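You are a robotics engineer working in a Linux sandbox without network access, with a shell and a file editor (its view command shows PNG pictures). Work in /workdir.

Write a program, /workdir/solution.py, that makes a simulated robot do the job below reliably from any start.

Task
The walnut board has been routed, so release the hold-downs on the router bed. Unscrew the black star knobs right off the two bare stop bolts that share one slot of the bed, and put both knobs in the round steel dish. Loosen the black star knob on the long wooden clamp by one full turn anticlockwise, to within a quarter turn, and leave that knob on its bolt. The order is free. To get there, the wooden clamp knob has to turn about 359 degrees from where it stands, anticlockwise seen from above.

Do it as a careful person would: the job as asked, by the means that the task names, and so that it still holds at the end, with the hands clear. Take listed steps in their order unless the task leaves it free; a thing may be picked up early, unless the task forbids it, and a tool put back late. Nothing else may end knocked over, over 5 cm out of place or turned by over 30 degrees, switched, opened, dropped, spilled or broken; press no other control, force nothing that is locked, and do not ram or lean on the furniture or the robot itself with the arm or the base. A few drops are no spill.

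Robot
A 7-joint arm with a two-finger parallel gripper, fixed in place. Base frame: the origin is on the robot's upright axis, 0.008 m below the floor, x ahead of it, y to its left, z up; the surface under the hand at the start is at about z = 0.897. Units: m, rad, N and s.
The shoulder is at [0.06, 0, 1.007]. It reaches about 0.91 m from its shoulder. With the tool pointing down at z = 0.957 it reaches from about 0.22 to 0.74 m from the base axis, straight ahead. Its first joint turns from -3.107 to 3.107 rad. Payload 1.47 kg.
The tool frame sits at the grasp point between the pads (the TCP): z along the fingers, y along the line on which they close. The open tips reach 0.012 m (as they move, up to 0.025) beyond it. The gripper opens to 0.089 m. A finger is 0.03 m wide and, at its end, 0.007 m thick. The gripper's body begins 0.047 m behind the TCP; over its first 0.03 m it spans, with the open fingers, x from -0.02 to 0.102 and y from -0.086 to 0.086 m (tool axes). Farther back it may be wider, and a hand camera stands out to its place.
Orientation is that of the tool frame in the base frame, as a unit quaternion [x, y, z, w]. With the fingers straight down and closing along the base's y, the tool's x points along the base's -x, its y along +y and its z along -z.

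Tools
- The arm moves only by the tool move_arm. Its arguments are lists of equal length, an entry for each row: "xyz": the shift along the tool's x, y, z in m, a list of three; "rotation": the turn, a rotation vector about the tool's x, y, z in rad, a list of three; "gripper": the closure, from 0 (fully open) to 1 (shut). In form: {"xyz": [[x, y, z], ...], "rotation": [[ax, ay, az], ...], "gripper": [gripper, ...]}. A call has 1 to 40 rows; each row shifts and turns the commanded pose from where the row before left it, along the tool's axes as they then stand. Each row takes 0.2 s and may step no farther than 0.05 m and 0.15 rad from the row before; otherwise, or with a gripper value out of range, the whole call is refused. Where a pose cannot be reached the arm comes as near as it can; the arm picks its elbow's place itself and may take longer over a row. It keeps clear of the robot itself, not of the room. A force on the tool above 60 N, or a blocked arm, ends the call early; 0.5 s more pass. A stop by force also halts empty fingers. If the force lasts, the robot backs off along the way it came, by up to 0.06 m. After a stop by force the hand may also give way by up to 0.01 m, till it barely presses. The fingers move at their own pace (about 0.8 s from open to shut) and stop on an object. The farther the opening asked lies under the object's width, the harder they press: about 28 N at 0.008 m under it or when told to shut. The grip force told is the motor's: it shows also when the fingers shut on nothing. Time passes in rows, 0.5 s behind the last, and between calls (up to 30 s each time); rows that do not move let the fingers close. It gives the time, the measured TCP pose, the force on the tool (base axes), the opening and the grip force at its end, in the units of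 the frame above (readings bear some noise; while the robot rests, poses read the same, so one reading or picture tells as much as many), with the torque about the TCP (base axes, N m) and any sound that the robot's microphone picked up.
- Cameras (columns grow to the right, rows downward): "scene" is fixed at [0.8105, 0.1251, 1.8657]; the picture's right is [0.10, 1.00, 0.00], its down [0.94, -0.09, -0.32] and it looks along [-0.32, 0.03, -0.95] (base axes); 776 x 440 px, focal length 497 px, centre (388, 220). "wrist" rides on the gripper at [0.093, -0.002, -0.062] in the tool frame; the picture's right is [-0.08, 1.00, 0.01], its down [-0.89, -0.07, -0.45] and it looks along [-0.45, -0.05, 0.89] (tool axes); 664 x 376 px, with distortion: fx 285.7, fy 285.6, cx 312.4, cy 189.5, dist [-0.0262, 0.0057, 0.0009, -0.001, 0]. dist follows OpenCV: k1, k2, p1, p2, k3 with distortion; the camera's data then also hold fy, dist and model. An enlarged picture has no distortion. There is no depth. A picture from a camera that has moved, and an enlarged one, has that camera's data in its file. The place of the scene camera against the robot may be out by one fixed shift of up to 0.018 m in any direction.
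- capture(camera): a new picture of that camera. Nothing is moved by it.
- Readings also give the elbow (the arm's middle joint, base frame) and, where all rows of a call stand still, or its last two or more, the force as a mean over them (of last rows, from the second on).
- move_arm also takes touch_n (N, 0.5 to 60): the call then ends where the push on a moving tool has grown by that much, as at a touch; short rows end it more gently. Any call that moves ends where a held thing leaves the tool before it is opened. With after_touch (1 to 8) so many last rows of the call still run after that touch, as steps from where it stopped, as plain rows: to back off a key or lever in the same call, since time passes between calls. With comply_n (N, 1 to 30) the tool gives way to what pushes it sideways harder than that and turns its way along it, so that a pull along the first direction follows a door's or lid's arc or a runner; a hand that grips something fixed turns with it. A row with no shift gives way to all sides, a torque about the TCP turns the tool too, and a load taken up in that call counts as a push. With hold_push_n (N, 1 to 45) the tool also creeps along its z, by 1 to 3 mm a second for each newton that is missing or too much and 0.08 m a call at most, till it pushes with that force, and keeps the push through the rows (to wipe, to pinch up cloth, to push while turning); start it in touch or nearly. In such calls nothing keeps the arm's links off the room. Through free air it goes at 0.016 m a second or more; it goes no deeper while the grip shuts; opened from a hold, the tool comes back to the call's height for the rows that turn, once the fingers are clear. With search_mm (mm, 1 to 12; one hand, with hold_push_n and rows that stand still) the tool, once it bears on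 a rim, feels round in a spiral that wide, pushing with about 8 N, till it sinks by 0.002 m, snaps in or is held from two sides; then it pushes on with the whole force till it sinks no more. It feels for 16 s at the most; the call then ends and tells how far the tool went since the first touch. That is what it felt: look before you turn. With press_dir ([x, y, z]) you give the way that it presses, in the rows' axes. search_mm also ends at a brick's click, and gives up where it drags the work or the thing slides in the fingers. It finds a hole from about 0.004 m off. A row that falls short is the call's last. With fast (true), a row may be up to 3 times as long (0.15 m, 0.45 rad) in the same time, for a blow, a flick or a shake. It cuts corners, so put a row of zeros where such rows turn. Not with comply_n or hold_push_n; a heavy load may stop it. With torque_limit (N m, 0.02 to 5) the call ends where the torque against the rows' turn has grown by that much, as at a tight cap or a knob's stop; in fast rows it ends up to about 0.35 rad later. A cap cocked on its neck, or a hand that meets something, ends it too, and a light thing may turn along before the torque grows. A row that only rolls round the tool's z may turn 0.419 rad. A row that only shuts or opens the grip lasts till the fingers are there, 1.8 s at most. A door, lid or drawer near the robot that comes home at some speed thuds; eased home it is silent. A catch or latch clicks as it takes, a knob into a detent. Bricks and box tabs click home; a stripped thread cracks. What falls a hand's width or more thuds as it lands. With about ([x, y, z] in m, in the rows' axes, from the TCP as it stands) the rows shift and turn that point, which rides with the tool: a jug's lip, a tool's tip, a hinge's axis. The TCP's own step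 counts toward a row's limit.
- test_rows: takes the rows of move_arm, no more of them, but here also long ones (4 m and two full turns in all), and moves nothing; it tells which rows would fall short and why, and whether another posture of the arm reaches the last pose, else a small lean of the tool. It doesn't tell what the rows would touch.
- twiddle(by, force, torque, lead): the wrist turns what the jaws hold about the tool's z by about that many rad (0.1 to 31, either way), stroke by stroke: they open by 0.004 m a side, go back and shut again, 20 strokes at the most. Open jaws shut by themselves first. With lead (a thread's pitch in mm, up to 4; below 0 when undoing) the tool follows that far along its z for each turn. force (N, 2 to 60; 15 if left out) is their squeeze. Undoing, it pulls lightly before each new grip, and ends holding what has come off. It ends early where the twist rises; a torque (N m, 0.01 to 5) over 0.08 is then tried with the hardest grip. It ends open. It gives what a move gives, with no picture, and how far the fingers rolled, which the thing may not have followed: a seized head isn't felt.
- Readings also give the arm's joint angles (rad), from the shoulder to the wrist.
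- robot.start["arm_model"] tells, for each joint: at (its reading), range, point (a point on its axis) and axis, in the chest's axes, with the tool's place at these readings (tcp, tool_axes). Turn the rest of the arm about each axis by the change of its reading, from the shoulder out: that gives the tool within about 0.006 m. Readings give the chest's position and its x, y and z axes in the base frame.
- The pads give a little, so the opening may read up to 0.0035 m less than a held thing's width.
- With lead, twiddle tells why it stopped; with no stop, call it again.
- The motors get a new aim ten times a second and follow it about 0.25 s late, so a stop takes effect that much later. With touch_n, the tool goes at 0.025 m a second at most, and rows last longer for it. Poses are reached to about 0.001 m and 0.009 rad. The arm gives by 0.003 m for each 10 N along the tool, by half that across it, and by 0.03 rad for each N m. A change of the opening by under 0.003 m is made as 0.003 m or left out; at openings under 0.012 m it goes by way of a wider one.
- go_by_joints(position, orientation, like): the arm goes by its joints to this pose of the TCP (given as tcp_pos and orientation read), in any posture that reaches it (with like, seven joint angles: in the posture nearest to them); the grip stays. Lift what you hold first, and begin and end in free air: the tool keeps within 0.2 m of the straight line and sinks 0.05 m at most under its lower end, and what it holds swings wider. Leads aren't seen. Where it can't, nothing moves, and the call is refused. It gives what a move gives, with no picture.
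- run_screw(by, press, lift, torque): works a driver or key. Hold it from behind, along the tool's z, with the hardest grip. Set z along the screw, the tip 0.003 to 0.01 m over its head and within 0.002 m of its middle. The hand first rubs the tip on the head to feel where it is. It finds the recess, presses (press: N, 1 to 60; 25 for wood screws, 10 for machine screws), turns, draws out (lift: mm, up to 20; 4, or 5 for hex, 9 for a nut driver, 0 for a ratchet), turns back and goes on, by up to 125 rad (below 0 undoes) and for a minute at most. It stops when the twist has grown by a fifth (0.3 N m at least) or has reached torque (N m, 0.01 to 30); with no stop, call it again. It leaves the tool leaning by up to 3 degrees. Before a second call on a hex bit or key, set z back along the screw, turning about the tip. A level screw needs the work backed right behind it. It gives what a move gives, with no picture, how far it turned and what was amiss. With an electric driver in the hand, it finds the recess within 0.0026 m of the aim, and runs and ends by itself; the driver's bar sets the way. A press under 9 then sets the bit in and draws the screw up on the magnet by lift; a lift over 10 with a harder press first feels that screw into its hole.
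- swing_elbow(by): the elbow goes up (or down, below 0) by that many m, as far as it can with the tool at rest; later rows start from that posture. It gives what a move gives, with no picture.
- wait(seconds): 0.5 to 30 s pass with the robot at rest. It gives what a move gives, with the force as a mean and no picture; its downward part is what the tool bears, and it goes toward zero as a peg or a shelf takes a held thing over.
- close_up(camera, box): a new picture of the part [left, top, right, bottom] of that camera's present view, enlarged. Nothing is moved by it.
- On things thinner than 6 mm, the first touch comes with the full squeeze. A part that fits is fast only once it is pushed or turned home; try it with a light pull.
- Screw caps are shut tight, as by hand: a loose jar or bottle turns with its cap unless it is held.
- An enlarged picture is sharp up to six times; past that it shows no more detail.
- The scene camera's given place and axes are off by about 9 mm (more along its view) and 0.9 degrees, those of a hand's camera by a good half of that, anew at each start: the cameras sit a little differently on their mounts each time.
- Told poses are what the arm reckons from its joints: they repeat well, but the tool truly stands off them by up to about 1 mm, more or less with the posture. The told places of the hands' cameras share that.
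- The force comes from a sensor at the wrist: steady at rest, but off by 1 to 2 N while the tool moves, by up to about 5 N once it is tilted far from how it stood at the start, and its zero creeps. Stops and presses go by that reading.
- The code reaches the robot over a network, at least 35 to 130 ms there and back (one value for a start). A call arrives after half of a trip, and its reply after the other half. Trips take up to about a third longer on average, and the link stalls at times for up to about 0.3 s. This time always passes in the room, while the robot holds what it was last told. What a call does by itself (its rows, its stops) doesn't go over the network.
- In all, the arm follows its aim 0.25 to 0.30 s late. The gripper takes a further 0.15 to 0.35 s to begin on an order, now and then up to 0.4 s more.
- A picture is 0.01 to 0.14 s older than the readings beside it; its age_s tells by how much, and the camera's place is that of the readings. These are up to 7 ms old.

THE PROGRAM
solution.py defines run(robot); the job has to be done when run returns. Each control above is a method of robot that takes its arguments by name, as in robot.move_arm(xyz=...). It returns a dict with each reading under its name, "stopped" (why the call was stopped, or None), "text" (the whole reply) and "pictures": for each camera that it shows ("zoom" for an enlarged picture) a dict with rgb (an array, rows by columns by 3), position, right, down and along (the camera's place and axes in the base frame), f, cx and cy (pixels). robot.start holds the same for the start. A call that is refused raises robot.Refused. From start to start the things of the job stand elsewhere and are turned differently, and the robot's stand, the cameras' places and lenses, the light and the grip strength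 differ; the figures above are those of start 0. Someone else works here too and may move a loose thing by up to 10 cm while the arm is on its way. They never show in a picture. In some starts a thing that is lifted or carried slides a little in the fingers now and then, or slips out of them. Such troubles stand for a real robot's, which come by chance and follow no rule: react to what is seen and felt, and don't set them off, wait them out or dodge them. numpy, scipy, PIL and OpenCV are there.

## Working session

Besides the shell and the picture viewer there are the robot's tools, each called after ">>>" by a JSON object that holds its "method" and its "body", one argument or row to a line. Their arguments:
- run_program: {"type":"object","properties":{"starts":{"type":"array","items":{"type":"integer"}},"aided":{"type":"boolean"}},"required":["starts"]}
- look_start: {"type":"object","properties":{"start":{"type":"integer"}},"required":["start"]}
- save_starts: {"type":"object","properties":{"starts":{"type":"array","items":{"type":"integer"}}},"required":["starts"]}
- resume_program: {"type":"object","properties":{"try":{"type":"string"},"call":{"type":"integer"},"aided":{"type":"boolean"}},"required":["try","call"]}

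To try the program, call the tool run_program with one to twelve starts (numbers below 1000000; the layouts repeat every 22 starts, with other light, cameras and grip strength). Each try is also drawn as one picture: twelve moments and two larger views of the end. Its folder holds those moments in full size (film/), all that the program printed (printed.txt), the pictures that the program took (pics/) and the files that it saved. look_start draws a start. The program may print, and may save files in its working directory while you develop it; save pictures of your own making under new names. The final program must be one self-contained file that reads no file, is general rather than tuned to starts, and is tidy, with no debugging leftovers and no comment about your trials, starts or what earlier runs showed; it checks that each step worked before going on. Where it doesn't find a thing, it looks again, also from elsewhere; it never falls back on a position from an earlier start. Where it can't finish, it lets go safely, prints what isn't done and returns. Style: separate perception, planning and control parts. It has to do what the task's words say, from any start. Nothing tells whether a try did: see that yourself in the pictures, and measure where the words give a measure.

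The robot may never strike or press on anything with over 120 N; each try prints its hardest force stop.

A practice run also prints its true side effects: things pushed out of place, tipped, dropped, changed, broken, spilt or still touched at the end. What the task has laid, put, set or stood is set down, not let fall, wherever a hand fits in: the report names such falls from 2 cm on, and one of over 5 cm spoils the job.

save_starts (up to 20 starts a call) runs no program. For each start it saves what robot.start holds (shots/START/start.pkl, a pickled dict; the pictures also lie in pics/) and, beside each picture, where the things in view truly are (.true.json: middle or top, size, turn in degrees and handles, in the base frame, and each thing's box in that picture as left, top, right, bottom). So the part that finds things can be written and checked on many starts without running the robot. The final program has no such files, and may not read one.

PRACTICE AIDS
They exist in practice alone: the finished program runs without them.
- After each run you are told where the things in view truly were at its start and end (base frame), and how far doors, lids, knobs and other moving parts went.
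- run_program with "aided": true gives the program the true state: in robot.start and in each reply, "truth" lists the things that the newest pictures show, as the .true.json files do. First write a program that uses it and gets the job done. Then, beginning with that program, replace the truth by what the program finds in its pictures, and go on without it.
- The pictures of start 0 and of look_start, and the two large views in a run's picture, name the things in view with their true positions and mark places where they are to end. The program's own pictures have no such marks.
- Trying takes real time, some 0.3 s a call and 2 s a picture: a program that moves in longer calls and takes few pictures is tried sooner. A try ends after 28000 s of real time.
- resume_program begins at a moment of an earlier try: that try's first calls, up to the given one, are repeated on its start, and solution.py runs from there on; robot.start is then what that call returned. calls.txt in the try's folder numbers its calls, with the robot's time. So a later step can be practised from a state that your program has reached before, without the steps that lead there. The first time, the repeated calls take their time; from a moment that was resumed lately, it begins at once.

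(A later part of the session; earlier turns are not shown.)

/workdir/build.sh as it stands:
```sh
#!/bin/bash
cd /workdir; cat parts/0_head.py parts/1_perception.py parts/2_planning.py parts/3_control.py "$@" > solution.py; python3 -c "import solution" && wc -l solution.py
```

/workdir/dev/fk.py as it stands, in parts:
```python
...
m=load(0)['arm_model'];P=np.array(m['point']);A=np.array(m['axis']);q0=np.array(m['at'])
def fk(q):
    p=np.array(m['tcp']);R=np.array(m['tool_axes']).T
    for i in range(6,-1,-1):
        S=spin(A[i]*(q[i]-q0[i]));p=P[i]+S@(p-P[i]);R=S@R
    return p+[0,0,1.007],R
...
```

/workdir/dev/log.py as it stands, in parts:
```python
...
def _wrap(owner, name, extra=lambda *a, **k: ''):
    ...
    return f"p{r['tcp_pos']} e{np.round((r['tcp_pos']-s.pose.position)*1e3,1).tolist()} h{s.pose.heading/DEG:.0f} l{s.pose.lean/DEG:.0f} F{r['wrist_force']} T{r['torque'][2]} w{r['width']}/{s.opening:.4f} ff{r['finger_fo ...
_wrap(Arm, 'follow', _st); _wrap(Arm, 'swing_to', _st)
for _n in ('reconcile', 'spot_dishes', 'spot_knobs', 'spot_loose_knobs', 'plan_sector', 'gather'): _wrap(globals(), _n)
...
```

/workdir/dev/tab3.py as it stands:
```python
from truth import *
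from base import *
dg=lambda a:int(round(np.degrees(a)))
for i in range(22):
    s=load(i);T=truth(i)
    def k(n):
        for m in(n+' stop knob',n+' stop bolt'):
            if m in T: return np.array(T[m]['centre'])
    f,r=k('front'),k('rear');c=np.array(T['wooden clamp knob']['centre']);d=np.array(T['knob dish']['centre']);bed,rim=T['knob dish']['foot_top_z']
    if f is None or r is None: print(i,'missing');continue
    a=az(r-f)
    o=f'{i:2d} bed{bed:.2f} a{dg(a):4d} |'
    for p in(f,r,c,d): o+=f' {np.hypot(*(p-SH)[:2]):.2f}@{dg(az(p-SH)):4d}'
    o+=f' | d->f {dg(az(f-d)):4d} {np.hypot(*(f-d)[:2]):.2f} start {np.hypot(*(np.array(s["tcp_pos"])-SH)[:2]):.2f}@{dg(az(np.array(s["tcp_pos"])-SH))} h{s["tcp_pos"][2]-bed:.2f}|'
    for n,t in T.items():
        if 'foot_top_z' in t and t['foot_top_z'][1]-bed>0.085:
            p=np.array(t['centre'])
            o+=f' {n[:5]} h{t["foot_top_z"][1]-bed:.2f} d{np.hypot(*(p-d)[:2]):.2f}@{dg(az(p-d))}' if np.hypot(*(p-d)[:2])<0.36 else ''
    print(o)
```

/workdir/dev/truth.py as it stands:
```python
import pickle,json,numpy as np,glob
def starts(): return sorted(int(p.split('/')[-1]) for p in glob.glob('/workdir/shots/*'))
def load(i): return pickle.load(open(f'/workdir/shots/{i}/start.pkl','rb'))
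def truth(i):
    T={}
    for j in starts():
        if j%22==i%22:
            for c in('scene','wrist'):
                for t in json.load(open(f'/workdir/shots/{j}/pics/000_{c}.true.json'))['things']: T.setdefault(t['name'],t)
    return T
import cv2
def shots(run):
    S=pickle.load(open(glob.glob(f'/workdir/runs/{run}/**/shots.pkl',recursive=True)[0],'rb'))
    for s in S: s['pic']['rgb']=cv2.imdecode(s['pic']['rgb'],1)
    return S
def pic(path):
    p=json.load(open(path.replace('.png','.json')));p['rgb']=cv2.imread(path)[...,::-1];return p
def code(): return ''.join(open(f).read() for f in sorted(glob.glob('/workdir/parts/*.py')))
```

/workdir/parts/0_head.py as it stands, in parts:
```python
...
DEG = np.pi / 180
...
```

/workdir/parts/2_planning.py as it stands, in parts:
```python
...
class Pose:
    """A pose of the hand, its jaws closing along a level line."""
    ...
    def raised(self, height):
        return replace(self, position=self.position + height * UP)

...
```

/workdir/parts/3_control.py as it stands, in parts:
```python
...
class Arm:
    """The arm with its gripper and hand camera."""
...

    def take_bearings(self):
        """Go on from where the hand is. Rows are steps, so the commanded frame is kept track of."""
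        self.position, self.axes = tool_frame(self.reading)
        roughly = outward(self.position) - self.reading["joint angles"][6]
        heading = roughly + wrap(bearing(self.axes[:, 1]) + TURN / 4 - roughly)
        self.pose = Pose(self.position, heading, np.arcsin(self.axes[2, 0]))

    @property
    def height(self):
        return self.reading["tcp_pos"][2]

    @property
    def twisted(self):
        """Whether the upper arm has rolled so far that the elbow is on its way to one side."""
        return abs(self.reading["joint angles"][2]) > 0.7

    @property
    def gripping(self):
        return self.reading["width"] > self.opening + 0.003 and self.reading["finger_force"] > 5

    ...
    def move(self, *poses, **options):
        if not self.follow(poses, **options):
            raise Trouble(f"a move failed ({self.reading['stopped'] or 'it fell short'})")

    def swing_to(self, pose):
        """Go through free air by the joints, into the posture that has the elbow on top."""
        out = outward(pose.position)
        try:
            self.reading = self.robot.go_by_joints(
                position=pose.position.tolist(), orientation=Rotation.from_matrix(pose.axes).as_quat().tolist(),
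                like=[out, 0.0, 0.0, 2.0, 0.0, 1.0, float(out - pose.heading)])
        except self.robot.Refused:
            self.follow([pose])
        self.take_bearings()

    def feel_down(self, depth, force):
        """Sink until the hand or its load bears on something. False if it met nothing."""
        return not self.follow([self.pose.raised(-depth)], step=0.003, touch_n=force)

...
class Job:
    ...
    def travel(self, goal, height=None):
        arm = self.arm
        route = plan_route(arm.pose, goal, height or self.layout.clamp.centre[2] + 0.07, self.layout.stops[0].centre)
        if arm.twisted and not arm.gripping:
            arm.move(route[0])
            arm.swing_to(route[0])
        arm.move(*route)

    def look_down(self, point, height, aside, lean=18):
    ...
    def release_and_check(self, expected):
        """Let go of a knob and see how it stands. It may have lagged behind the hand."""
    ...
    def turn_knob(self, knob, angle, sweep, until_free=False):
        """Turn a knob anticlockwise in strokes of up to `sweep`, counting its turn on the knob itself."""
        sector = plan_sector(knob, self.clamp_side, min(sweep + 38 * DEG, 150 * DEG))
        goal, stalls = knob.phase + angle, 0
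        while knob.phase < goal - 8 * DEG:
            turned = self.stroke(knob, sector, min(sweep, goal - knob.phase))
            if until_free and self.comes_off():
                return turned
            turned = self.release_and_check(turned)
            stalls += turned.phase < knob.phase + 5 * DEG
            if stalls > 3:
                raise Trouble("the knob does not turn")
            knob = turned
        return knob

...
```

>>> {"method": "resume_program", "body": {
  "try": "015_start56",
  "call": 308
}}

```text
start 56: the program ran to its end; ended at 585 s after 5 calls; force stops 0; side effects: rear stop/cap is still touched; picture: runs/016_start56/film.png
truly, at the start (base frame, m): front stop bolt middle [0.434, 0.046, 0.835], slid to -0.4384 (shut -0.446, open 0.932); knob dish middle [0.298, -0.127, 0.85], turned 48.0 degrees; rear stop bolt middle [0.568, 0.055, 0.835], slid to -0.604 (shut -0.746, open 0.632); wooden clamp knob middle [0.574, 0.352, 0.889], turned to -128.0 degrees (shut -180.0, open 1800.0); jog wheel middle [0.447, 0.406, 0.876], turned to 0.0 degrees (shut 0.0, open 360.0); step selector dial middle [0.511, 0.399, 0.876], turned to 0.0 degrees (shut -35.0, open 35.0); front stop knob middle [0.434, 0.047, 0.854], turned -86.0 degrees; axis selector dial middle [0.506, 0.431, 0.876], turned to -15.0 degrees (shut -45.0, open 45.0); emergency stop button middle [0.551, 0.422, 0.884], slid to 0.0 (shut 0.0, open 0.004); jog pendant middle [0.5, 0.414, 0.847], turned -81.0 degrees; secondary mouse button middle [0.22, 0.344, 0.849], slid to -0.0 (shut 0.0, open 0.001); primary mouse button middle [0.233, 0.365, 0.849], slid to -0.0 (shut 0.0, open 0.001); wooden clamp arm middle [0.599, 0.351, 0.845],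 turned to 0.0 degrees (shut 0.0, open 80.0); computer mouse middle [0.204, 0.368, 0.845], turned -30.0 degrees; rear stop knob middle [0.569, 0.054, 0.854], turned -86.0 degrees; brass setting block middle [0.508, 0.502, 0.838], turned -86.0 degrees
truly, at the end (base frame, m): knob dish middle [0.298, -0.127, 0.85], turned 48.0 degrees; rear stop bolt middle [0.567, 0.055, 0.835], slid to -0.6048 (shut -0.746, open 0.632); wooden clamp knob middle [0.574, 0.352, 0.89], turned to 231.8 degrees (shut -180.0, open 1800.0); rear stop knob middle [0.567, 0.056, 0.89], turned 51.0 degrees; mineral spirits middle [0.49, -0.169, 0.946], turned 50.0 degrees; eraser middle [0.675, -0.173, 0.833], turned -137.0 degrees; lid middle [0.49, -0.169, 1.058], turned 50.0 degrees; wood chisel middle [0.809, -0.092, 0.839], turned -147.0 degrees; wooden clamp arm middle [0.599, 0.351, 0.846], turned to 0.0 degrees (shut 0.0, open 80.0); pencil middle [0.773, -0.172, 0.832], turned -143.0 degrees; step selector dial middle [0.511, 0.399, 0.876], turned to 0.0 degrees (shut -35.0, open 35.0); seat slat middle [0.606, -0.289, 0.834], turned 9.0 degrees; emergency stop button middle [0.551, 0.422, 0.884], slid to 0.0 (shut 0.0, open 0.004); jog pendant middle [0.5, 0.414, 0.847], turned -81.0 degrees; jog wheel middle [0.447, 0.406, 0.876], turned to 0.0 degrees (shut 0.0, open 360.0); axis selector dial middle [0.506, 0.431, 0.876], turned to -15.0 degrees (shut -45.0, open 45.0)
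truly, parts that move: front stop bolt slides from -446 (shut) to 932 (open) mm: -438.4 at the start, -440.4 to -436.4 on the way, -440.2 at the end; rear stop bolt slides from -746 (shut) to 632 (open) mm: -604 at the start, -605.5 to -602.2 on the way, -604.8 at the end; wooden clamp knob turns from -180 (shut) to 1800 (open) degrees: -128 at the start, -128 to 231.8 on the way, 231.8 at the end; jog wheel turns from 0 (shut) to 360 (open) degrees: 0 at the start, 0 to 0 on the way, 0 at the end; step selector dial turns from -35 (shut) to 35 (open) degrees: 0 at the start, 0 to 0 on the way, 0 at the end; axis selector dial turns from -45 (shut) to 45 (open) degrees: -15 at the start, -15 to -15 on the way, -15 at the end; emergency stop button slides from 0 (shut) to 4 (open) mm: 0 at the start, 0 to 0 on the way, 0 at the end; secondary mouse button slides from 0 (shut) to 1 (open) mm: -0 at the start, -0 to -0 on the way, -0 at the end
579.2 [0.5688, 0.0557, 0.9061] [-0.981, 0.511, 1.244, 1.946, -0.555, 1.087, -2.136] [0.189, -0.104, 1.254]
0.02 580.2 [0.5688, 0.0561, 0.9056] [-0.853, 0.382, 1.065, 1.96, -0.396, 1.025, -2.244] [0.1821, -0.0699, 1.269] None 
0.2 581.3 [0.5689, 0.056, 0.9056] [-0.721, 0.312, 0.904, 1.965, -0.295, 0.998, -2.314] [0.1781, -0.0489, 1.2759] None time_s: 581.3
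tcp_pos: [0.5689, 0.056, 0.9056]
orientation: [0.25, 0.968, -0.001, 0.001]
wrist_force: [-0.7, -0.5, 0.0]
torque: [0.06, -0.09, 0.0]
wid
0.2 582.5 [0.569, 0.056, 0.9059] [-0.443, 0.241, 0.593, 1.97, -0.166, 0.976, -2.407] [0.174, -0.0219, 1.2809] None time_s: 582.5
tcp_pos: [0.569, 0.056, 0.9059]
orientation: [0.25, 0.968, -0.001, 0.001]
wrist_force: [-0.5, -0.2, 0.0]
torque: [0.02, -0.05, 0.0]
widt
-0.03 583.9 [0.5691, 0.0556, 0.9059] [-0.984, 0.52, 1.251, 1.946, -0.564, 1.091, -2.129] [0.1898, -0.1062, 1.2531] None 
0.2 585.2 [0.5689, 0.0558, 0.9058] [-0.684, 0.298, 0.859, 1.967, -0.272, 0.993, -2.332] [0.177, -0.044, 1.2771] None time_s: 585.2
tcp_pos: [0.5689, 0.0558, 0.9058]
orientation: [0.25, 0.968, -0.001, 0.001]
wrist_force: [-0.3, -0.4, -0.2]
torque: [0.05, -0.03, 0.0]
w
```

```bash
cd /workdir; grep -n " 34[0-9]\.[0-9] s" runs/015_start56/calls.txt; cat > dev/x1.py <<'EOF'

def run(robot):
    arm=Arm(robot)
    def sw(tag,n=6,by=0.2):
        r=arm.reading
        print(tag,r['joint angles'][:3],r['elbow'][2],end=' -> ')
        for _ in range(n):
            try:
                r=robot.swing_elbow(by=by)
                print(r['joint angles'][2],r['stopped'] or '',end=' ')
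            except robot.Refused as e: print('refused',e);break
        print(r['joint angles'][:3],r['elbow'][2],np.round(np.array(r['tcp_pos'])-arm.reading['tcp_pos'],4),round(r['time_s']-arm.reading['time_s'],1))
        arm.reading=r;arm.take_bearings()
    sw('start')
    print(arm.reading['text'][-300:])
    arm.move(arm.pose.raised(0.05))
    for x,j3 in ((0.44,0.7),(0.48,0.7),(0.52,0.7),(0.56,0.5),(0.3,0.6),(0.3,2.5)):
        p=Pose(np.array([x,0.05,1.1]),100*DEG)
        arm.reading=robot.go_by_joints(position=p.raised(0.12).position.tolist(),orientation=Rotation.from_matrix(p.axes).as_quat().tolist(),like=[-j3,0 if j3<2 else 0.5,j3,2,0,1,-1.7])
        arm.take_bearings()
        arm.move(p.raised(-0.15))
        sw(str(x))
        arm.move(p.raised(0.12))
EOF
./build.sh dev/x1.py
```

```text
186:186 344.0 s move_arm
187:187 345.4 s move_arm
188:188 346.4 s move_arm
189:189 348.6 s move_arm
1046 solution.py
```

>>> {"method": "resume_program", "body": {
  "try": "015_start56",
  "call": 1
}}

```text
start 56: the program ran to its end; ended at 88 s after 61 calls; force stops 0; side effects: none; picture: runs/017_start56/film.png
truly, at the start (base frame, m): front stop bolt middle [0.434, 0.046, 0.835], slid to -0.4384 (shut -0.446, open 0.932); knob dish middle [0.298, -0.127, 0.85], turned 48.0 degrees; rear stop bolt middle [0.568, 0.055, 0.835], slid to -0.604 (shut -0.746, open 0.632); wooden clamp knob middle [0.574, 0.352, 0.889], turned to -128.0 degrees (shut -180.0, open 1800.0); jog wheel middle [0.447, 0.406, 0.876], turned to 0.0 degrees (shut 0.0, open 360.0); step selector dial middle [0.511, 0.399, 0.876], turned to 0.0 degrees (shut -35.0, open 35.0); front stop knob middle [0.434, 0.047, 0.854], turned -86.0 degrees; axis selector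 dial middle [0.506, 0.431, 0.876], turned to -15.0 degrees (shut -45.0, open 45.0); emergency stop button middle [0.551, 0.422, 0.884], slid to 0.0 (shut 0.0, open 0.004); jog pendant middle [0.5, 0.414, 0.847], turned -81.0 degrees; secondary mouse button middle [0.22, 0.344, 0.849], slid to -0.0 (shut 0.0, open 0.001); primary mouse button middle [0.233, 0.365, 0.849], slid to -0.0 (shut 0.0, open 0.001); wooden clamp arm middle [0.599, 0.351, 0.845], turned to 0.0 degrees (shut 0.0, open 80.0); computer mouse middle [0.204, 0.368, 0.845], turned -30.0 degrees; rear stop knob middle [0.569, 0.054, 0.854], turned -86.0 degrees; brass setting block middle [0.508, 0.502, 0.838], turned -86.0 degrees
truly, at the end (base frame, m): knob dish middle [0.298, -0.127, 0.85], turned 48.0 degrees; rear stop bolt middle [0.568, 0.055, 0.835], slid to -0.604 (shut -0.746, open 0.632); wooden clamp knob middle [0.574, 0.352, 0.889], turned to -128.0 degrees (shut -180.0, open 1800.0); lid middle [0.49, -0.169, 1.058], turned 50.0 degrees; front stop knob middle [0.434, 0.047, 0.854], turned -86.0 degrees; mineral spirits middle [0.49, -0.169, 0.946], turned 50.0 degrees; rear stop knob middle [0.569, 0.054, 0.854], turned -86.0 degrees
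truly, parts that move: front stop bolt slides from -446 (shut) to 932 (open) mm: -438.4 at the start, -438.4 to -438.4 on the way, -438.4 at the end; rear stop bolt slides from -746 (shut) to 632 (open) mm: -604 at the start, -604 to -604 on the way, -604 at the end; wooden clamp knob turns from -180 (shut) to 1800 (open) degrees: -128 at the start, -128 to -128 on the way, -128 at the end; jog wheel turns from 0 (shut) to 360 (open) degrees: 0 at the start, 0 to 0 on the way, 0 at the end; step selector dial turns from -35 (shut) to 35 (open) degrees: 0 at the start, 0 to 0 on the way, 0 at the end; axis selector dial turns from -45 (shut) to 45 (open) degrees: -15 at the start, -15 to -15 on the way, -15 at the end; emergency stop button slides from 0 (shut) to 4 (open) mm: 0 at the start, 0 to 0 on the way, 0 at the end; secondary mouse button slides from 0 (shut) to 1 (open) mm: -0 at the start, -0 to -0 on the way, -0 at the end
start [0.82, -0.148, -0.171] 1.304 -> -0.171  -0.171  -0.171  -0.171  -0.171  -0.171  [0.82, -0.148, -0.171] 1.304 [-0.0001  0.     -0.0002] 5.5
5, 0.0, 0.01]
width: 0.0888
finger_force: 0.2
joint angles: [0.82, -0.148, -0.171, 1.566, -0.026, 1.723, -2.496]
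elbow: [0.0721, 0.0, 1.304]
out of reach, approached as far as the arm can: row 1
chest position: [-0.0001, 0.0001, 1.0071]
chest axes: [[1.0, 0.0, 0.0], [0.0, 1.0, 0.0], [0.0, 0.0, 1.0]]
0.44 [0.026, -0.269, 0.099] 1.303 -> 0.099  0.099  0.099  0.099  0.099  0.099  [0.026, -0.269, 0.099] 1.303 [ 0.     -0.0001  0.0003] 5.6
0.48 [0.052, -0.133, 0.065] 1.3039 -> 0.065  0.065  0.065  0.065  0.065  0.065  [0.052, -0.133, 0.065] 1.3039 [ 0.     -0.0003  0.0001] 5.5
0.52 [0.059, -0.005, 0.052] 1.3 -> 0.052  0.052  0.052  0.052  0.052  0.052  [0.059, -0.005, 0.052] 1.3 [ 0.0001 -0.0001  0.0003] 5.5
0.56 [0.049, 0.124, 0.052] 1.2909 -> 0.052  0.052  0.052  0.052  0.052  0.052  [0.049, 0.124, 0.052] 1.2909 [0.     0.     0.0004] 5.5
0.3 [0.192, -0.819, 0.01] 1.2449 -> 0.01  0.01  0.01  0.01  0.01  0.01  [0.192, -0.82, 0.01] 1.2449 [0.0002 0.     0.0004] 5.5
0.3 [-2.386, 0.911, 2.69] 1.2238 -> 2.902  2.902  2.902  2.902  2.902  2.902  [-2.649, 0.843, 2.902] 1.2399 [0.     0.     0.0002] 5.8
```

```bash
cd /workdir; ls runs/016_start56/film runs/017_start56/film; cat > dev/t6.py <<'EOF'
from fk import *
qa=np.array([-2.69, 1.077, 2.386, 2.588, -0.649, 1.503, -0.909]);qb=np.array([-0.555, -0.723, -0.024, 2.637, -0.017, 1.229, -1.567])
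for t in np.linspace(0,1,9):
    p,R=fk(qa+t*(qb-qa));print(p.round(3),R[:,2].round(2))
print(m['range'])
EOF
cd dev; python3 t6.py; cd ..; cat > dev/x1.py <<'EOF'

def run(robot):
    arm=Arm(robot)
    print(arm.reading['joint angles'],arm.reading['tcp_pos'])
    arm.swing_to(Pose(arm.pose.position,57*DEG))
    print(arm.reading['text'])
EOF
./build.sh dev/x1.py
```

```text
runs/016_start56/film:
00_0s.png
01_28s.png
02_60s.png
03_84s.png
04_106s.png
05_136s.png
06_182s.png
07_233s.png
08_292s.png
09_365s.png
10_479s.png
11_585s.png

runs/017_start56/film:
00_0s.png
01_6s.png
02_18s.png
03_23s.png
04_29s.png
05_41s.png
06_48s.png
07_60s.png
08_65s.png
09_73s.png
10_85s.png
11_88s.png
[ 0.285 -0.149  0.972] [ 0.  0. -1.]
[ 0.277 -0.101  0.891] [-0.3   0.15 -0.94]
[ 0.242 -0.077  0.835] [-0.56  0.18 -0.81]
[ 0.205 -0.081  0.808] [-0.71  0.16 -0.69]
[ 0.184 -0.106  0.807] [-0.76  0.12 -0.64]
[ 0.188 -0.136  0.828] [-0.72  0.07 -0.69]
[ 0.213 -0.158  0.865] [-0.59  0.01 -0.81]
[ 0.25  -0.163  0.915] [-0.34 -0.04 -0.94]
[ 0.285 -0.149  0.972] [-0.  0. -1.]
[[-3.05433, 3.05433], [-2.02458, 2.05949], [-3.05433, 3.05433], [-0.05236, 3.15905], [-3.05433, 3.05433], [-1.65806, 3.10669], [-3.05433, 3.05433]]
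1029 solution.py
```

>>> {"method": "resume_program", "body": {
  "try": "015_start56",
  "call": 314
}}

```text
start 56: the program ran to its end; ended at 598 s after 1 calls; force stops 0; side effects: front stop/cap tipped; rear stop/cap tipped; front stop/cap on the floor; rear stop/cap on the floor; parts dish on the floor; parts dish was pushed out of place; picture: runs/018_start56/film.png
truly, at the start (base frame, m): front stop bolt middle [0.434, 0.046, 0.835], slid to -0.4384 (shut -0.446, open 0.932); knob dish middle [0.298, -0.127, 0.85], turned 48.0 degrees; rear stop bolt middle [0.568, 0.055, 0.835], slid to -0.604 (shut -0.746, open 0.632); wooden clamp knob middle [0.574, 0.352, 0.889], turned to -128.0 degrees (shut -180.0, open 1800.0); jog wheel middle [0.447, 0.406, 0.876], turned to 0.0 degrees (shut 0.0, open 360.0); step selector dial middle [0.511, 0.399, 0.876], turned to 0.0 degrees (shut -35.0, open 35.0); front stop knob middle [0.434, 0.047, 0.854], turned -86.0 degrees; axis selector dial middle [0.506, 0.431, 0.876], turned to -15.0 degrees (shut -45.0, open 45.0); emergency stop button middle [0.551, 0.422, 0.884], slid to 0.0 (shut 0.0, open 0.004); jog pendant middle [0.5, 0.414, 0.847], turned -81.0 degrees; secondary mouse button middle [0.22, 0.344, 0.849], slid to -0.0 (shut 0.0, open 0.001); primary mouse button middle [0.233, 0.365, 0.849], slid to -0.0 (shut 0.0, open 0.001); wooden clamp arm middle [0.599, 0.351, 0.845], turned to 0.0 degrees (shut 0.0, open 80.0); computer mouse middle [0.204, 0.368, 0.845], turned -30.0 degrees; rear stop knob middle [0.569, 0.054, 0.854], turned -86.0 degrees; brass setting block middle [0.508, 0.502, 0.838], turned -86.0 degrees
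truly, at the end (base frame, m): front stop bolt middle [0.432, 0.046, 0.835], slid to -0.4402 (shut -0.446, open 0.932); rear stop bolt middle [0.567, 0.055, 0.835], slid to -0.6048 (shut -0.746, open 0.632); wooden clamp knob middle [0.574, 0.352, 0.89], turned to 231.8 degrees (shut -180.0, open 1800.0); mineral spirits middle [0.49, -0.169, 0.946], turned 50.0 degrees; lid middle [0.49, -0.169, 1.058], turned 50.0 degrees; seat slat middle [0.606, -0.289, 0.834], turned 9.0 degrees; seat slat middle [0.578, -0.358, 0.845], turned 5.0 degrees; seat slat middle [0.575, -0.355, 0.834], turned 2.0 degrees; spiral bit middle [0.438, -0.497, 0.835], turned -138.0 degrees; eraser middle [0.675, -0.173, 0.833], turned -137.0 degrees
truly, parts that move: front stop bolt slides from -446 (shut) to 932 (open) mm: -438.4 at the start, -440.2 to -438.4 on the way, -440.2 at the end; rear stop bolt slides from -746 (shut) to 632 (open) mm: -604 at the start, -604.8 to -604 on the way, -604.8 at the end; wooden clamp knob turns from -180 (shut) to 1800 (open) degrees: -128 at the start, -128 to 231.8 on the way, 231.8 at the end; jog wheel turns from 0 (shut) to 360 (open) degrees: 0 at the start, 0 to 0 on the way, 0 at the end; step selector dial turns from -35 (shut) to 35 (open) degrees: 0 at the start, 0 to 0 on the way, 0 at the end; axis selector dial turns from -45 (shut) to 45 (open) degrees: -15 at the start, -15 to -15 on the way, -15 at the end; emergency stop button slides from 0 (shut) to 4 (open) mm: 0 at the start, 0 to 0 on the way, 0 at the end; secondary mouse button slides from 0 (shut) to 1 (open) mm: -0 at the start, -0 to -0 on the way, -0 at the end
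[-2.691, 1.075, 2.388, 2.59, -0.648, 1.499, -0.908] [0.285, -0.1481, 0.9714]
time_s: 597.8
tcp_pos: [0.285, -0.1478, 0.9712]
orientation: [0.878, 0.479, -0.002, 0.001]
wrist_force: [-0.9, -0.4, 0.4]
torque: [0.08, -0.11, 0.0]
width: 0.0888
finger_force: 0.0
joint angles: [-0.55, -0.726, -0.024, 2.642, -0.021, 1.225, -1.559]
elbow: [-0.0729, 0.0801, 1.261]
chest position: [-0.0001, 0.0001, 1.0071]
chest axes: [[1.0, 0.0, 0.0001], [0.0, 1.0, 0.0], [-0.0001, 0.0, 1.0]]
heard: thud, thud, thud
```

```bash
cd /workdir/dev; python3 fk.py; python3 - <<'EOF'
from truth import *
import numpy as np
Q=np.array([load(i)['joint angles'] for i in starts()])
for i in np.argsort(-abs(Q[:,2]))[:10]: print(i,Q[i],load(int(i))['tcp_pos'])
EOF
python3 tab3.py
```

```text
(np.float64(-0.01), np.float64(0.43), 18, [-0.18, -0.71, 0.0, 2.66, -0.0, 0.35, 0.0])
(np.float64(-0.007), np.float64(0.39), 27, [0.07, -0.88, 0.0, 2.59, -0.0, 0.64, 0.0])
(np.float64(-0.007), np.float64(0.43), 22, [-0.41, -0.67, 0.0, 2.16, -0.0, 0.81, 0.0])
(np.float64(-0.007), np.float64(0.44), 40, [-0.18, -0.73, 0.0, 2.53, -0.0, 0.5, 0.0])
(np.float64(-0.006), np.float64(0.4), 4, [-0.18, -0.81, 0.0, 2.43, -0.0, 0.73, 0.0])
(np.float64(-0.006), np.float64(0.44), 20, [-0.29, -0.72, 0.0, 2.61, -0.0, 0.41, 0.0])
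(np.float64(-0.0), np.float64(0.52), 26, [-0.18, -0.8, 0.0, 2.39, -0.0, 0.76, 0.0])
(np.float64(-0.0), np.float64(0.51), 43, [-0.18, -0.9, 0.0, 2.45, -0.0, 0.79, 0.0])
(np.float64(-0.0), np.float64(0.5), 19, [-0.31, -0.99, 0.0, 2.42, -0.0, 1.01, 0.0])
(np.float64(-0.0), np.float64(0.5), 24, [-0.33, -0.69, 0.0, 2.34, -0.0, 0.7, 0.0])
[ 0.36  0.18  0.    1.9   0.    1.07 -0.09] 0.009 -0.033 0.0
[ 0.36  0.17 -0.    1.91 -0.    1.06 -2.54] 0.002 -0.008 0.0
[ 0.35  0.24 -0.    1.98 -0.    0.92 -1.32] 0.008 -0.023 0.0
[-0.04  0.25 -0.    1.6  -0.    1.29 -1.38] 0.032 -0.0 0.168
[ 0.34  0.06  0.01  2.38  0.11  0.33 -0.2 ] 0.009 -0.03 0.0
48 [ 1.693 -0.562 -1.37   1.836 -0.553  1.452 -2.709] [0.5309, 0.0011, 1.0385]
34 [ 1.527 -0.62  -1.005  1.957 -0.513  1.552 -2.515] [0.4598, 0.0668, 1.0762]
36 [ 1.278 -0.831 -0.946  2.035 -0.644  1.653 -2.684] [0.4338, -0.0575, 1.0708]
58 [ 1.529 -0.77  -0.935  1.841 -0.611  1.777 -2.527] [0.4464, 0.0091, 1.1254]
45 [ 1.426 -0.693 -0.894  1.93  -0.525  1.674 -2.539] [0.437, 0.034, 1.1087]
21 [-1.597 -0.888  0.89   2.061  0.654  1.705  2.309] [0.4151, -0.064, 1.0774]
28 [-1.52  -0.995  0.817  2.166  0.67   1.742  2.281] [0.386, -0.0463, 1.0682]
29 [-1.552 -0.864  0.768  2.039  0.567  1.768  2.276] [0.3823, -0.0784, 1.1101]
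17 [ 1.152 -0.838 -0.757  2.005 -0.548  1.778 -2.677] [0.389, -0.0487, 1.1205]
44 [-1.347 -0.84   0.752  1.899  0.56   1.878  2.539] [0.3906, 0.0125, 1.1492]
 0 bed0.90 a  39 | 0.55@   7 0.68@  13 0.63@  41 0.61@ -16 | d->f  100 0.23 start 0.48@65 h0.25|
 1 bed0.83 a  43 | 0.51@  22 0.64@  26 0.64@  53 0.54@  -1 | d->f  107 0.21 start 0.33@18 h0.31| glue  h0.17 d0.24@38
 2 bed0.83 a  38 | 0.55@  12 0.67@  17 0.65@  43 0.58@ -11 | d->f   99 0.22 start 0.46@28 h0.31|
 3 bed0.92 a  42 | 0.58@  22 0.72@  26 0.73@  52 0.66@   2 | d->f  124 0.23 start 0.40@38 h0.26| brush h0.11 d0.24@-170 glue  h0.19 d0.24@-91
 4 bed0.81 a  40 | 0.52@  20 0.64@  24 0.64@  50 0.55@  -2 | d->f  107 0.21 start 0.33@27 h0.30| lid h0.23 d0.24@-50 miner h0.23 d0.24@-50 brush h0.09 d0.26@35
 5 bed0.83 a  51 | 0.52@  32 0.65@  36 0.66@  62 0.54@  12 | d->f  117 0.18 start 0.48@35 h0.29| lid h0.23 d0.21@54 miner h0.23 d0.21@54
 6 bed0.83 a  50 | 0.56@  21 0.68@  27 0.65@  52 0.52@  -2 | d->f   89 0.22 start 0.31@8 h0.27| lid h0.24 d0.29@47 glue  h0.17 d0.19@20
 7 bed0.89 a  38 | 0.53@  24 0.66@  27 0.70@  53 0.52@  -3 | d->f   99 0.24 start 0.37@87 h0.31| brush h0.10 d0.22@-64
 8 bed0.81 a  42 | 0.51@  31 0.64@  33 0.68@  58 0.48@  12 | d->f   99 0.17 start 0.40@30 h0.30| brush h0.09 d0.22@38
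 9 bed0.82 a  51 | 0.55@  30 0.68@  34 0.67@  59 0.53@   5 | d->f  102 0.23 start 0.43@33 h0.23| glue  h0.17 d0.20@43
10 bed0.92 a -53 | 0.53@ -68 0.67@ -64 0.71@ -37 0.43@ -91 | d->f  -17 0.22 start 0.48@-73 h0.23| miner h0.26 d0.23@-82
11 bed0.92 a  50 | 0.58@  30 0.72@  34 0.73@  60 0.45@  20 | d->f   60 0.16 start 0.27@24 h0.29| brush h0.11 d0.22@-32
12 bed0.83 a   3 | 0.38@   7 0.51@   6 0.62@  34 0.27@ -28 | d->f   52 0.22 start 0.35@39 h0.30| lid h0.24 d0.20@-12 miner h0.24 d0.20@-12
13 bed0.81 a  38 | 0.50@  23 0.63@  26 0.65@  52 0.47@  -3 | d->f   91 0.21 start 0.38@69 h0.22| lid h0.23 d0.26@42 miner h0.23 d0.26@42
14 bed0.81 a  44 | 0.51@  25 0.63@  29 0.64@  55 0.44@   1 | d->f   86 0.21 start 0.42@65 h0.27| brush h0.09 d0.29@41
15 bed0.82 a  49 | 0.49@  36 0.62@  39 0.66@  65 0.49@  15 | d->f  117 0.18 start 0.49@71 h0.21|
16 bed0.80 a  39 | 0.50@  27 0.63@  30 0.66@  55 0.55@   7 | d->f  122 0.20 start 0.49@52 h0.28| lid h0.23 d0.23@-85 miner h0.23 d0.23@-85
17 bed0.83 a  43 | 0.50@  27 0.63@  30 0.65@  56 0.42@   4 | d->f   80 0.20 start 0.33@-8 h0.29| miner h0.23 d0.32@41
18 bed0.79 a  42 | 0.53@  15 0.65@  20 0.63@  46 0.65@  -2 | d->f  128 0.21 start 0.40@-21 h0.23|
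19 missing
20 bed0.81 a  41 | 0.57@  13 0.69@  18 0.66@  43 0.61@  -9 | d->f  103 0.23 start 0.42@34 h0.23|
21 bed0.80 a  40 | 0.57@  16 0.69@  20 0.67@  44 0.52@  -2 | d->f   81 0.18 start 0.36@-10 h0.28| glue  h0.16 d0.22@-50 brush h0.09 d0.19@8
```

```bash
cd /workdir; python3 - <<'EOF'
import re
p='parts/3_control.py';s=open(p).read()
s=s.replace('''    @property
    def twisted(self):
        """Whether the upper arm has rolled so far that the elbow is on its way to one side."""
        return abs(self.reading["joint angles"][2]) > 0.7
''','''    @property
    def upper_arm_roll(self):
        return abs(self.reading["joint angles"][2])
''')
s=s.replace('''        """Go through free air by the joints, into the posture that has the elbow on top."""''','''        """Go by the joints into the posture that has the elbow on top. Only for high in the air."""''')
s=s.replace('''    def feel_down(self''','''    def lift_elbow(self):
        """Repeated strokes walk the elbow to one side, where the shoulder runs out of travel."""
        roll = np.inf
        while 0.4 < self.upper_arm_roll < roll - 0.05:
            roll = self.upper_arm_roll
            self.reading = self.robot.swing_elbow(by=0.2)

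    def feel_down(self''')
s=s.replace('''        if arm.twisted and not arm.gripping:
            arm.move(route[0])
            arm.swing_to(route[0])
        arm.move(*route)
''','''        arm.lift_elbow()
        arm.move(*route)
''')
s=s.replace('''            turned = self.release_and_check(turned)
''','''            turned = self.release_and_check(turned)
            self.arm.lift_elbow()
''')
open(p,'w').write(s)
p='dev/log.py';s=open(p).read()
s=s.replace("_wrap(Arm, 'swing_to', _st)","_wrap(Arm, 'swing_to', _st); _wrap(Arm, 'lift_elbow', lambda s: str(s.reading['joint angles'][:3]))")
open(p,'w').write(s)
EOF
./build.sh dev/log.py
```

```text
1069 solution.py
```

>>> {"method": "run_program", "body": {
  "starts": [56,78]
}}

```text
start 56: the program ran to its end; ended at 756 s after 410 calls; force stops 0; side effects: front stop/cap tipped; picture: runs/019_start56/film.png
truly, at the start (base frame, m): front stop bolt middle [0.434, 0.046, 0.835], slid to -0.4384 (shut -0.446, open 0.932); knob dish middle [0.298, -0.127, 0.85], turned 48.0 degrees; rear stop bolt middle [0.568, 0.055, 0.835], slid to -0.604 (shut -0.746, open 0.632); wooden clamp knob middle [0.574, 0.352, 0.889], turned to -128.0 degrees (shut -180.0, open 1800.0); jog wheel middle [0.447, 0.406, 0.876], turned to 0.0 degrees (shut 0.0, open 360.0); step selector dial middle [0.511, 0.399, 0.876], turned to 0.0 degrees (shut -35.0, open 35.0); front stop knob middle [0.434, 0.047, 0.854], turned -86.0 degrees; axis selector dial middle [0.506, 0.431, 0.876], turned to -15.0 degrees (shut -45.0, open 45.0); emergency stop button middle [0.551, 0.422, 0.884], slid to 0.0 (shut 0.0, open 0.004); jog pendant middle [0.5, 0.414, 0.847], turned -81.0 degrees; secondary mouse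 button middle [0.22, 0.344, 0.849], slid to -0.0 (shut 0.0, open 0.001); primary mouse button middle [0.233, 0.365, 0.849], slid to -0.0 (shut 0.0, open 0.001); wooden clamp arm middle [0.599, 0.351, 0.845], turned to 0.0 degrees (shut 0.0, open 80.0); computer mouse middle [0.204, 0.368, 0.845], turned -30.0 degrees; rear stop knob middle [0.569, 0.054, 0.854], turned -86.0 degrees; brass setting block middle [0.508, 0.502, 0.838], turned -86.0 degrees
truly, at the end (base frame, m): front stop bolt middle [0.434, 0.046, 0.835], slid to -0.4385 (shut -0.446, open 0.932); knob dish middle [0.319, -0.086, 0.85], turned 73.0 degrees; rear stop bolt middle [0.568, 0.055, 0.835], slid to -0.6044 (shut -0.746, open 0.632); wooden clamp knob middle [0.574, 0.352, 0.89], turned to 232.2 degrees (shut -180.0, open 1800.0); rear stop knob middle [0.305, -0.108, 0.855], turned -43.0 degrees; front stop knob middle [0.334, -0.061, 0.855], turned -31.0 degrees; mineral spirits middle [0.49, -0.169, 0.946], turned 50.0 degrees; lid middle [0.49, -0.169, 1.058], turned 50.0 degrees; seat slat middle [0.606, -0.289, 0.834], turned 9.0 degrees; seat slat middle [0.578, -0.358, 0.845], turned 5.0 degrees; seat slat middle [0.575, -0.355, 0.834], turned 2.0 degrees; eraser middle [0.675, -0.173, 0.833], turned -137.0 degrees
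truly, parts that move: front stop bolt slides from -446 (shut) to 932 (open) mm: -438.4 at the start, -440 to -436.9 on the way, -438.5 at the end; rear stop bolt slides from -746 (shut) to 632 (open) mm: -604 at the start, -606 to -602.3 on the way, -604.4 at the end; wooden clamp knob turns from -180 (shut) to 1800 (open) degrees: -128 at the start, -128 to 232.2 on the way, 232.2 at the end; jog wheel turns from 0 (shut) to 360 (open) degrees: 0 at the start, 0 to 0 on the way, 0 at the end; step selector dial turns from -35 (shut) to 35 (open) degrees: 0 at the start, 0 to 0 on the way, 0 at the end; axis selector dial turns from -45 (shut) to 45 (open) degrees: -15 at the start, -15 to -15 on the way, -15 at the end; emergency stop button slides from 0 (shut) to 4 (open) mm: 0 at the start, 0 to 0 on the way, 0 at the end; secondary mouse button slides from 0 (shut) to 1 (open) mm: -0 at the start, -0 to -0 on the way, -0 at the end
Looking for the knob again: a move failed (stopped in row 7: the held thing left the tool; the commanded pose is now the measured one).
Looking for the knob again: a move failed (stopped in row 2: the held thing left the tool; the commanded pose is now the measured one).
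Done: the clamp is loosened by one turn and both stop knobs are in the dish.

start 78: the program ran to its end; ended at 600 s after 333 calls; force stops 0; side effects: none; picture: runs/019_start78/film.png
truly, at the start (base frame, m): front stop bolt middle [0.434, 0.046, 0.835], slid to -0.4384 (shut -0.446, open 0.932); knob dish middle [0.298, -0.127, 0.85], turned 48.0 degrees; rear stop bolt middle [0.568, 0.054, 0.835], slid to -0.604 (shut -0.746, open 0.632); wooden clamp knob middle [0.574, 0.352, 0.889], turned to -128.0 degrees (shut -180.0, open 1800.0); lid middle [0.49, -0.169, 1.058], turned 50.0 degrees; mineral spirits middle [0.49, -0.169, 0.946], turned 50.0 degrees; seat slat middle [0.578, -0.358, 0.845], turned 5.0 degrees; seat slat middle [0.606, -0.289, 0.834], turned 9.0 degrees; seat slat middle [0.575, -0.355, 0.834], turned 2.0 degrees; front stop knob middle [0.434, 0.047, 0.854], turned -86.0 degrees; eraser middle [0.675, -0.174, 0.833], turned -137.0 degrees; spiral bit middle [0.437, -0.497, 0.835], turned -138.0 degrees; rear stop knob middle [0.569, 0.054, 0.854], turned -86.0 degrees; pencil middle [0.773, -0.173, 0.832], turned -143.0 degrees
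truly, at the end (base frame, m): front stop bolt middle [0.434, 0.046, 0.835], slid to -0.439 (shut -0.446, open 0.932); knob dish middle [0.298, -0.127, 0.85], turned 48.0 degrees; rear stop bolt middle [0.568, 0.054, 0.835], slid to -0.6041 (shut -0.746, open 0.632); wooden clamp knob middle [0.574, 0.352, 0.89], turned to 231.7 degrees (shut -180.0, open 1800.0); rear stop knob middle [0.282, -0.153, 0.855], turned -44.0 degrees; front stop knob middle [0.311, -0.104, 0.855], turned -36.0 degrees; mineral spirits middle [0.49, -0.169, 0.946], turned 50.0 degrees; lid middle [0.49, -0.169, 1.058], turned 50.0 degrees; seat slat middle [0.606, -0.289, 0.834], turned 9.0 degrees; seat slat middle [0.578, -0.358, 0.845], turned 5.0 degrees; seat slat middle [0.575, -0.355, 0.834], turned 2.0 degrees; spiral bit middle [0.437, -0.497, 0.835], turned -138.0 degrees
truly, parts that move: front stop bolt slides from -446 (shut) to 932 (open) mm: -438.4 at the start, -441 to -436.9 on the way, -439 at the end; rear stop bolt slides from -746 (shut) to 632 (open) mm: -604 at the start, -606.4 to -602.8 on the way, -604.1 at the end; wooden clamp knob turns from -180 (shut) to 1800 (open) degrees: -128 at the start, -128 to 231.7 on the way, 231.7 at the end; jog wheel turns from 0 (shut) to 360 (open) degrees: 0 at the start, 0 to 0 on the way, 0 at the end; secondary mouse button slides from 0 (shut) to 1 (open) mm: -0 at the start, -0 to -0 on the way, -0 at the end; scroll wheel turns from 0 (shut) to 360 (open) degrees: 0 at the start, 0 to 0 on the way, 0 at the end; primary mouse button slides from 0 (shut) to 1 (open) mm: -0 at the start, -0 to -0 on the way, -0 at the end; step selector dial turns from -35 (shut) to 35 (open) degrees: 0 at the start, 0 to 0 on the way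, 0 at the end
Not done: putting the second stop knob in the dish: a move failed (it fell short).
```

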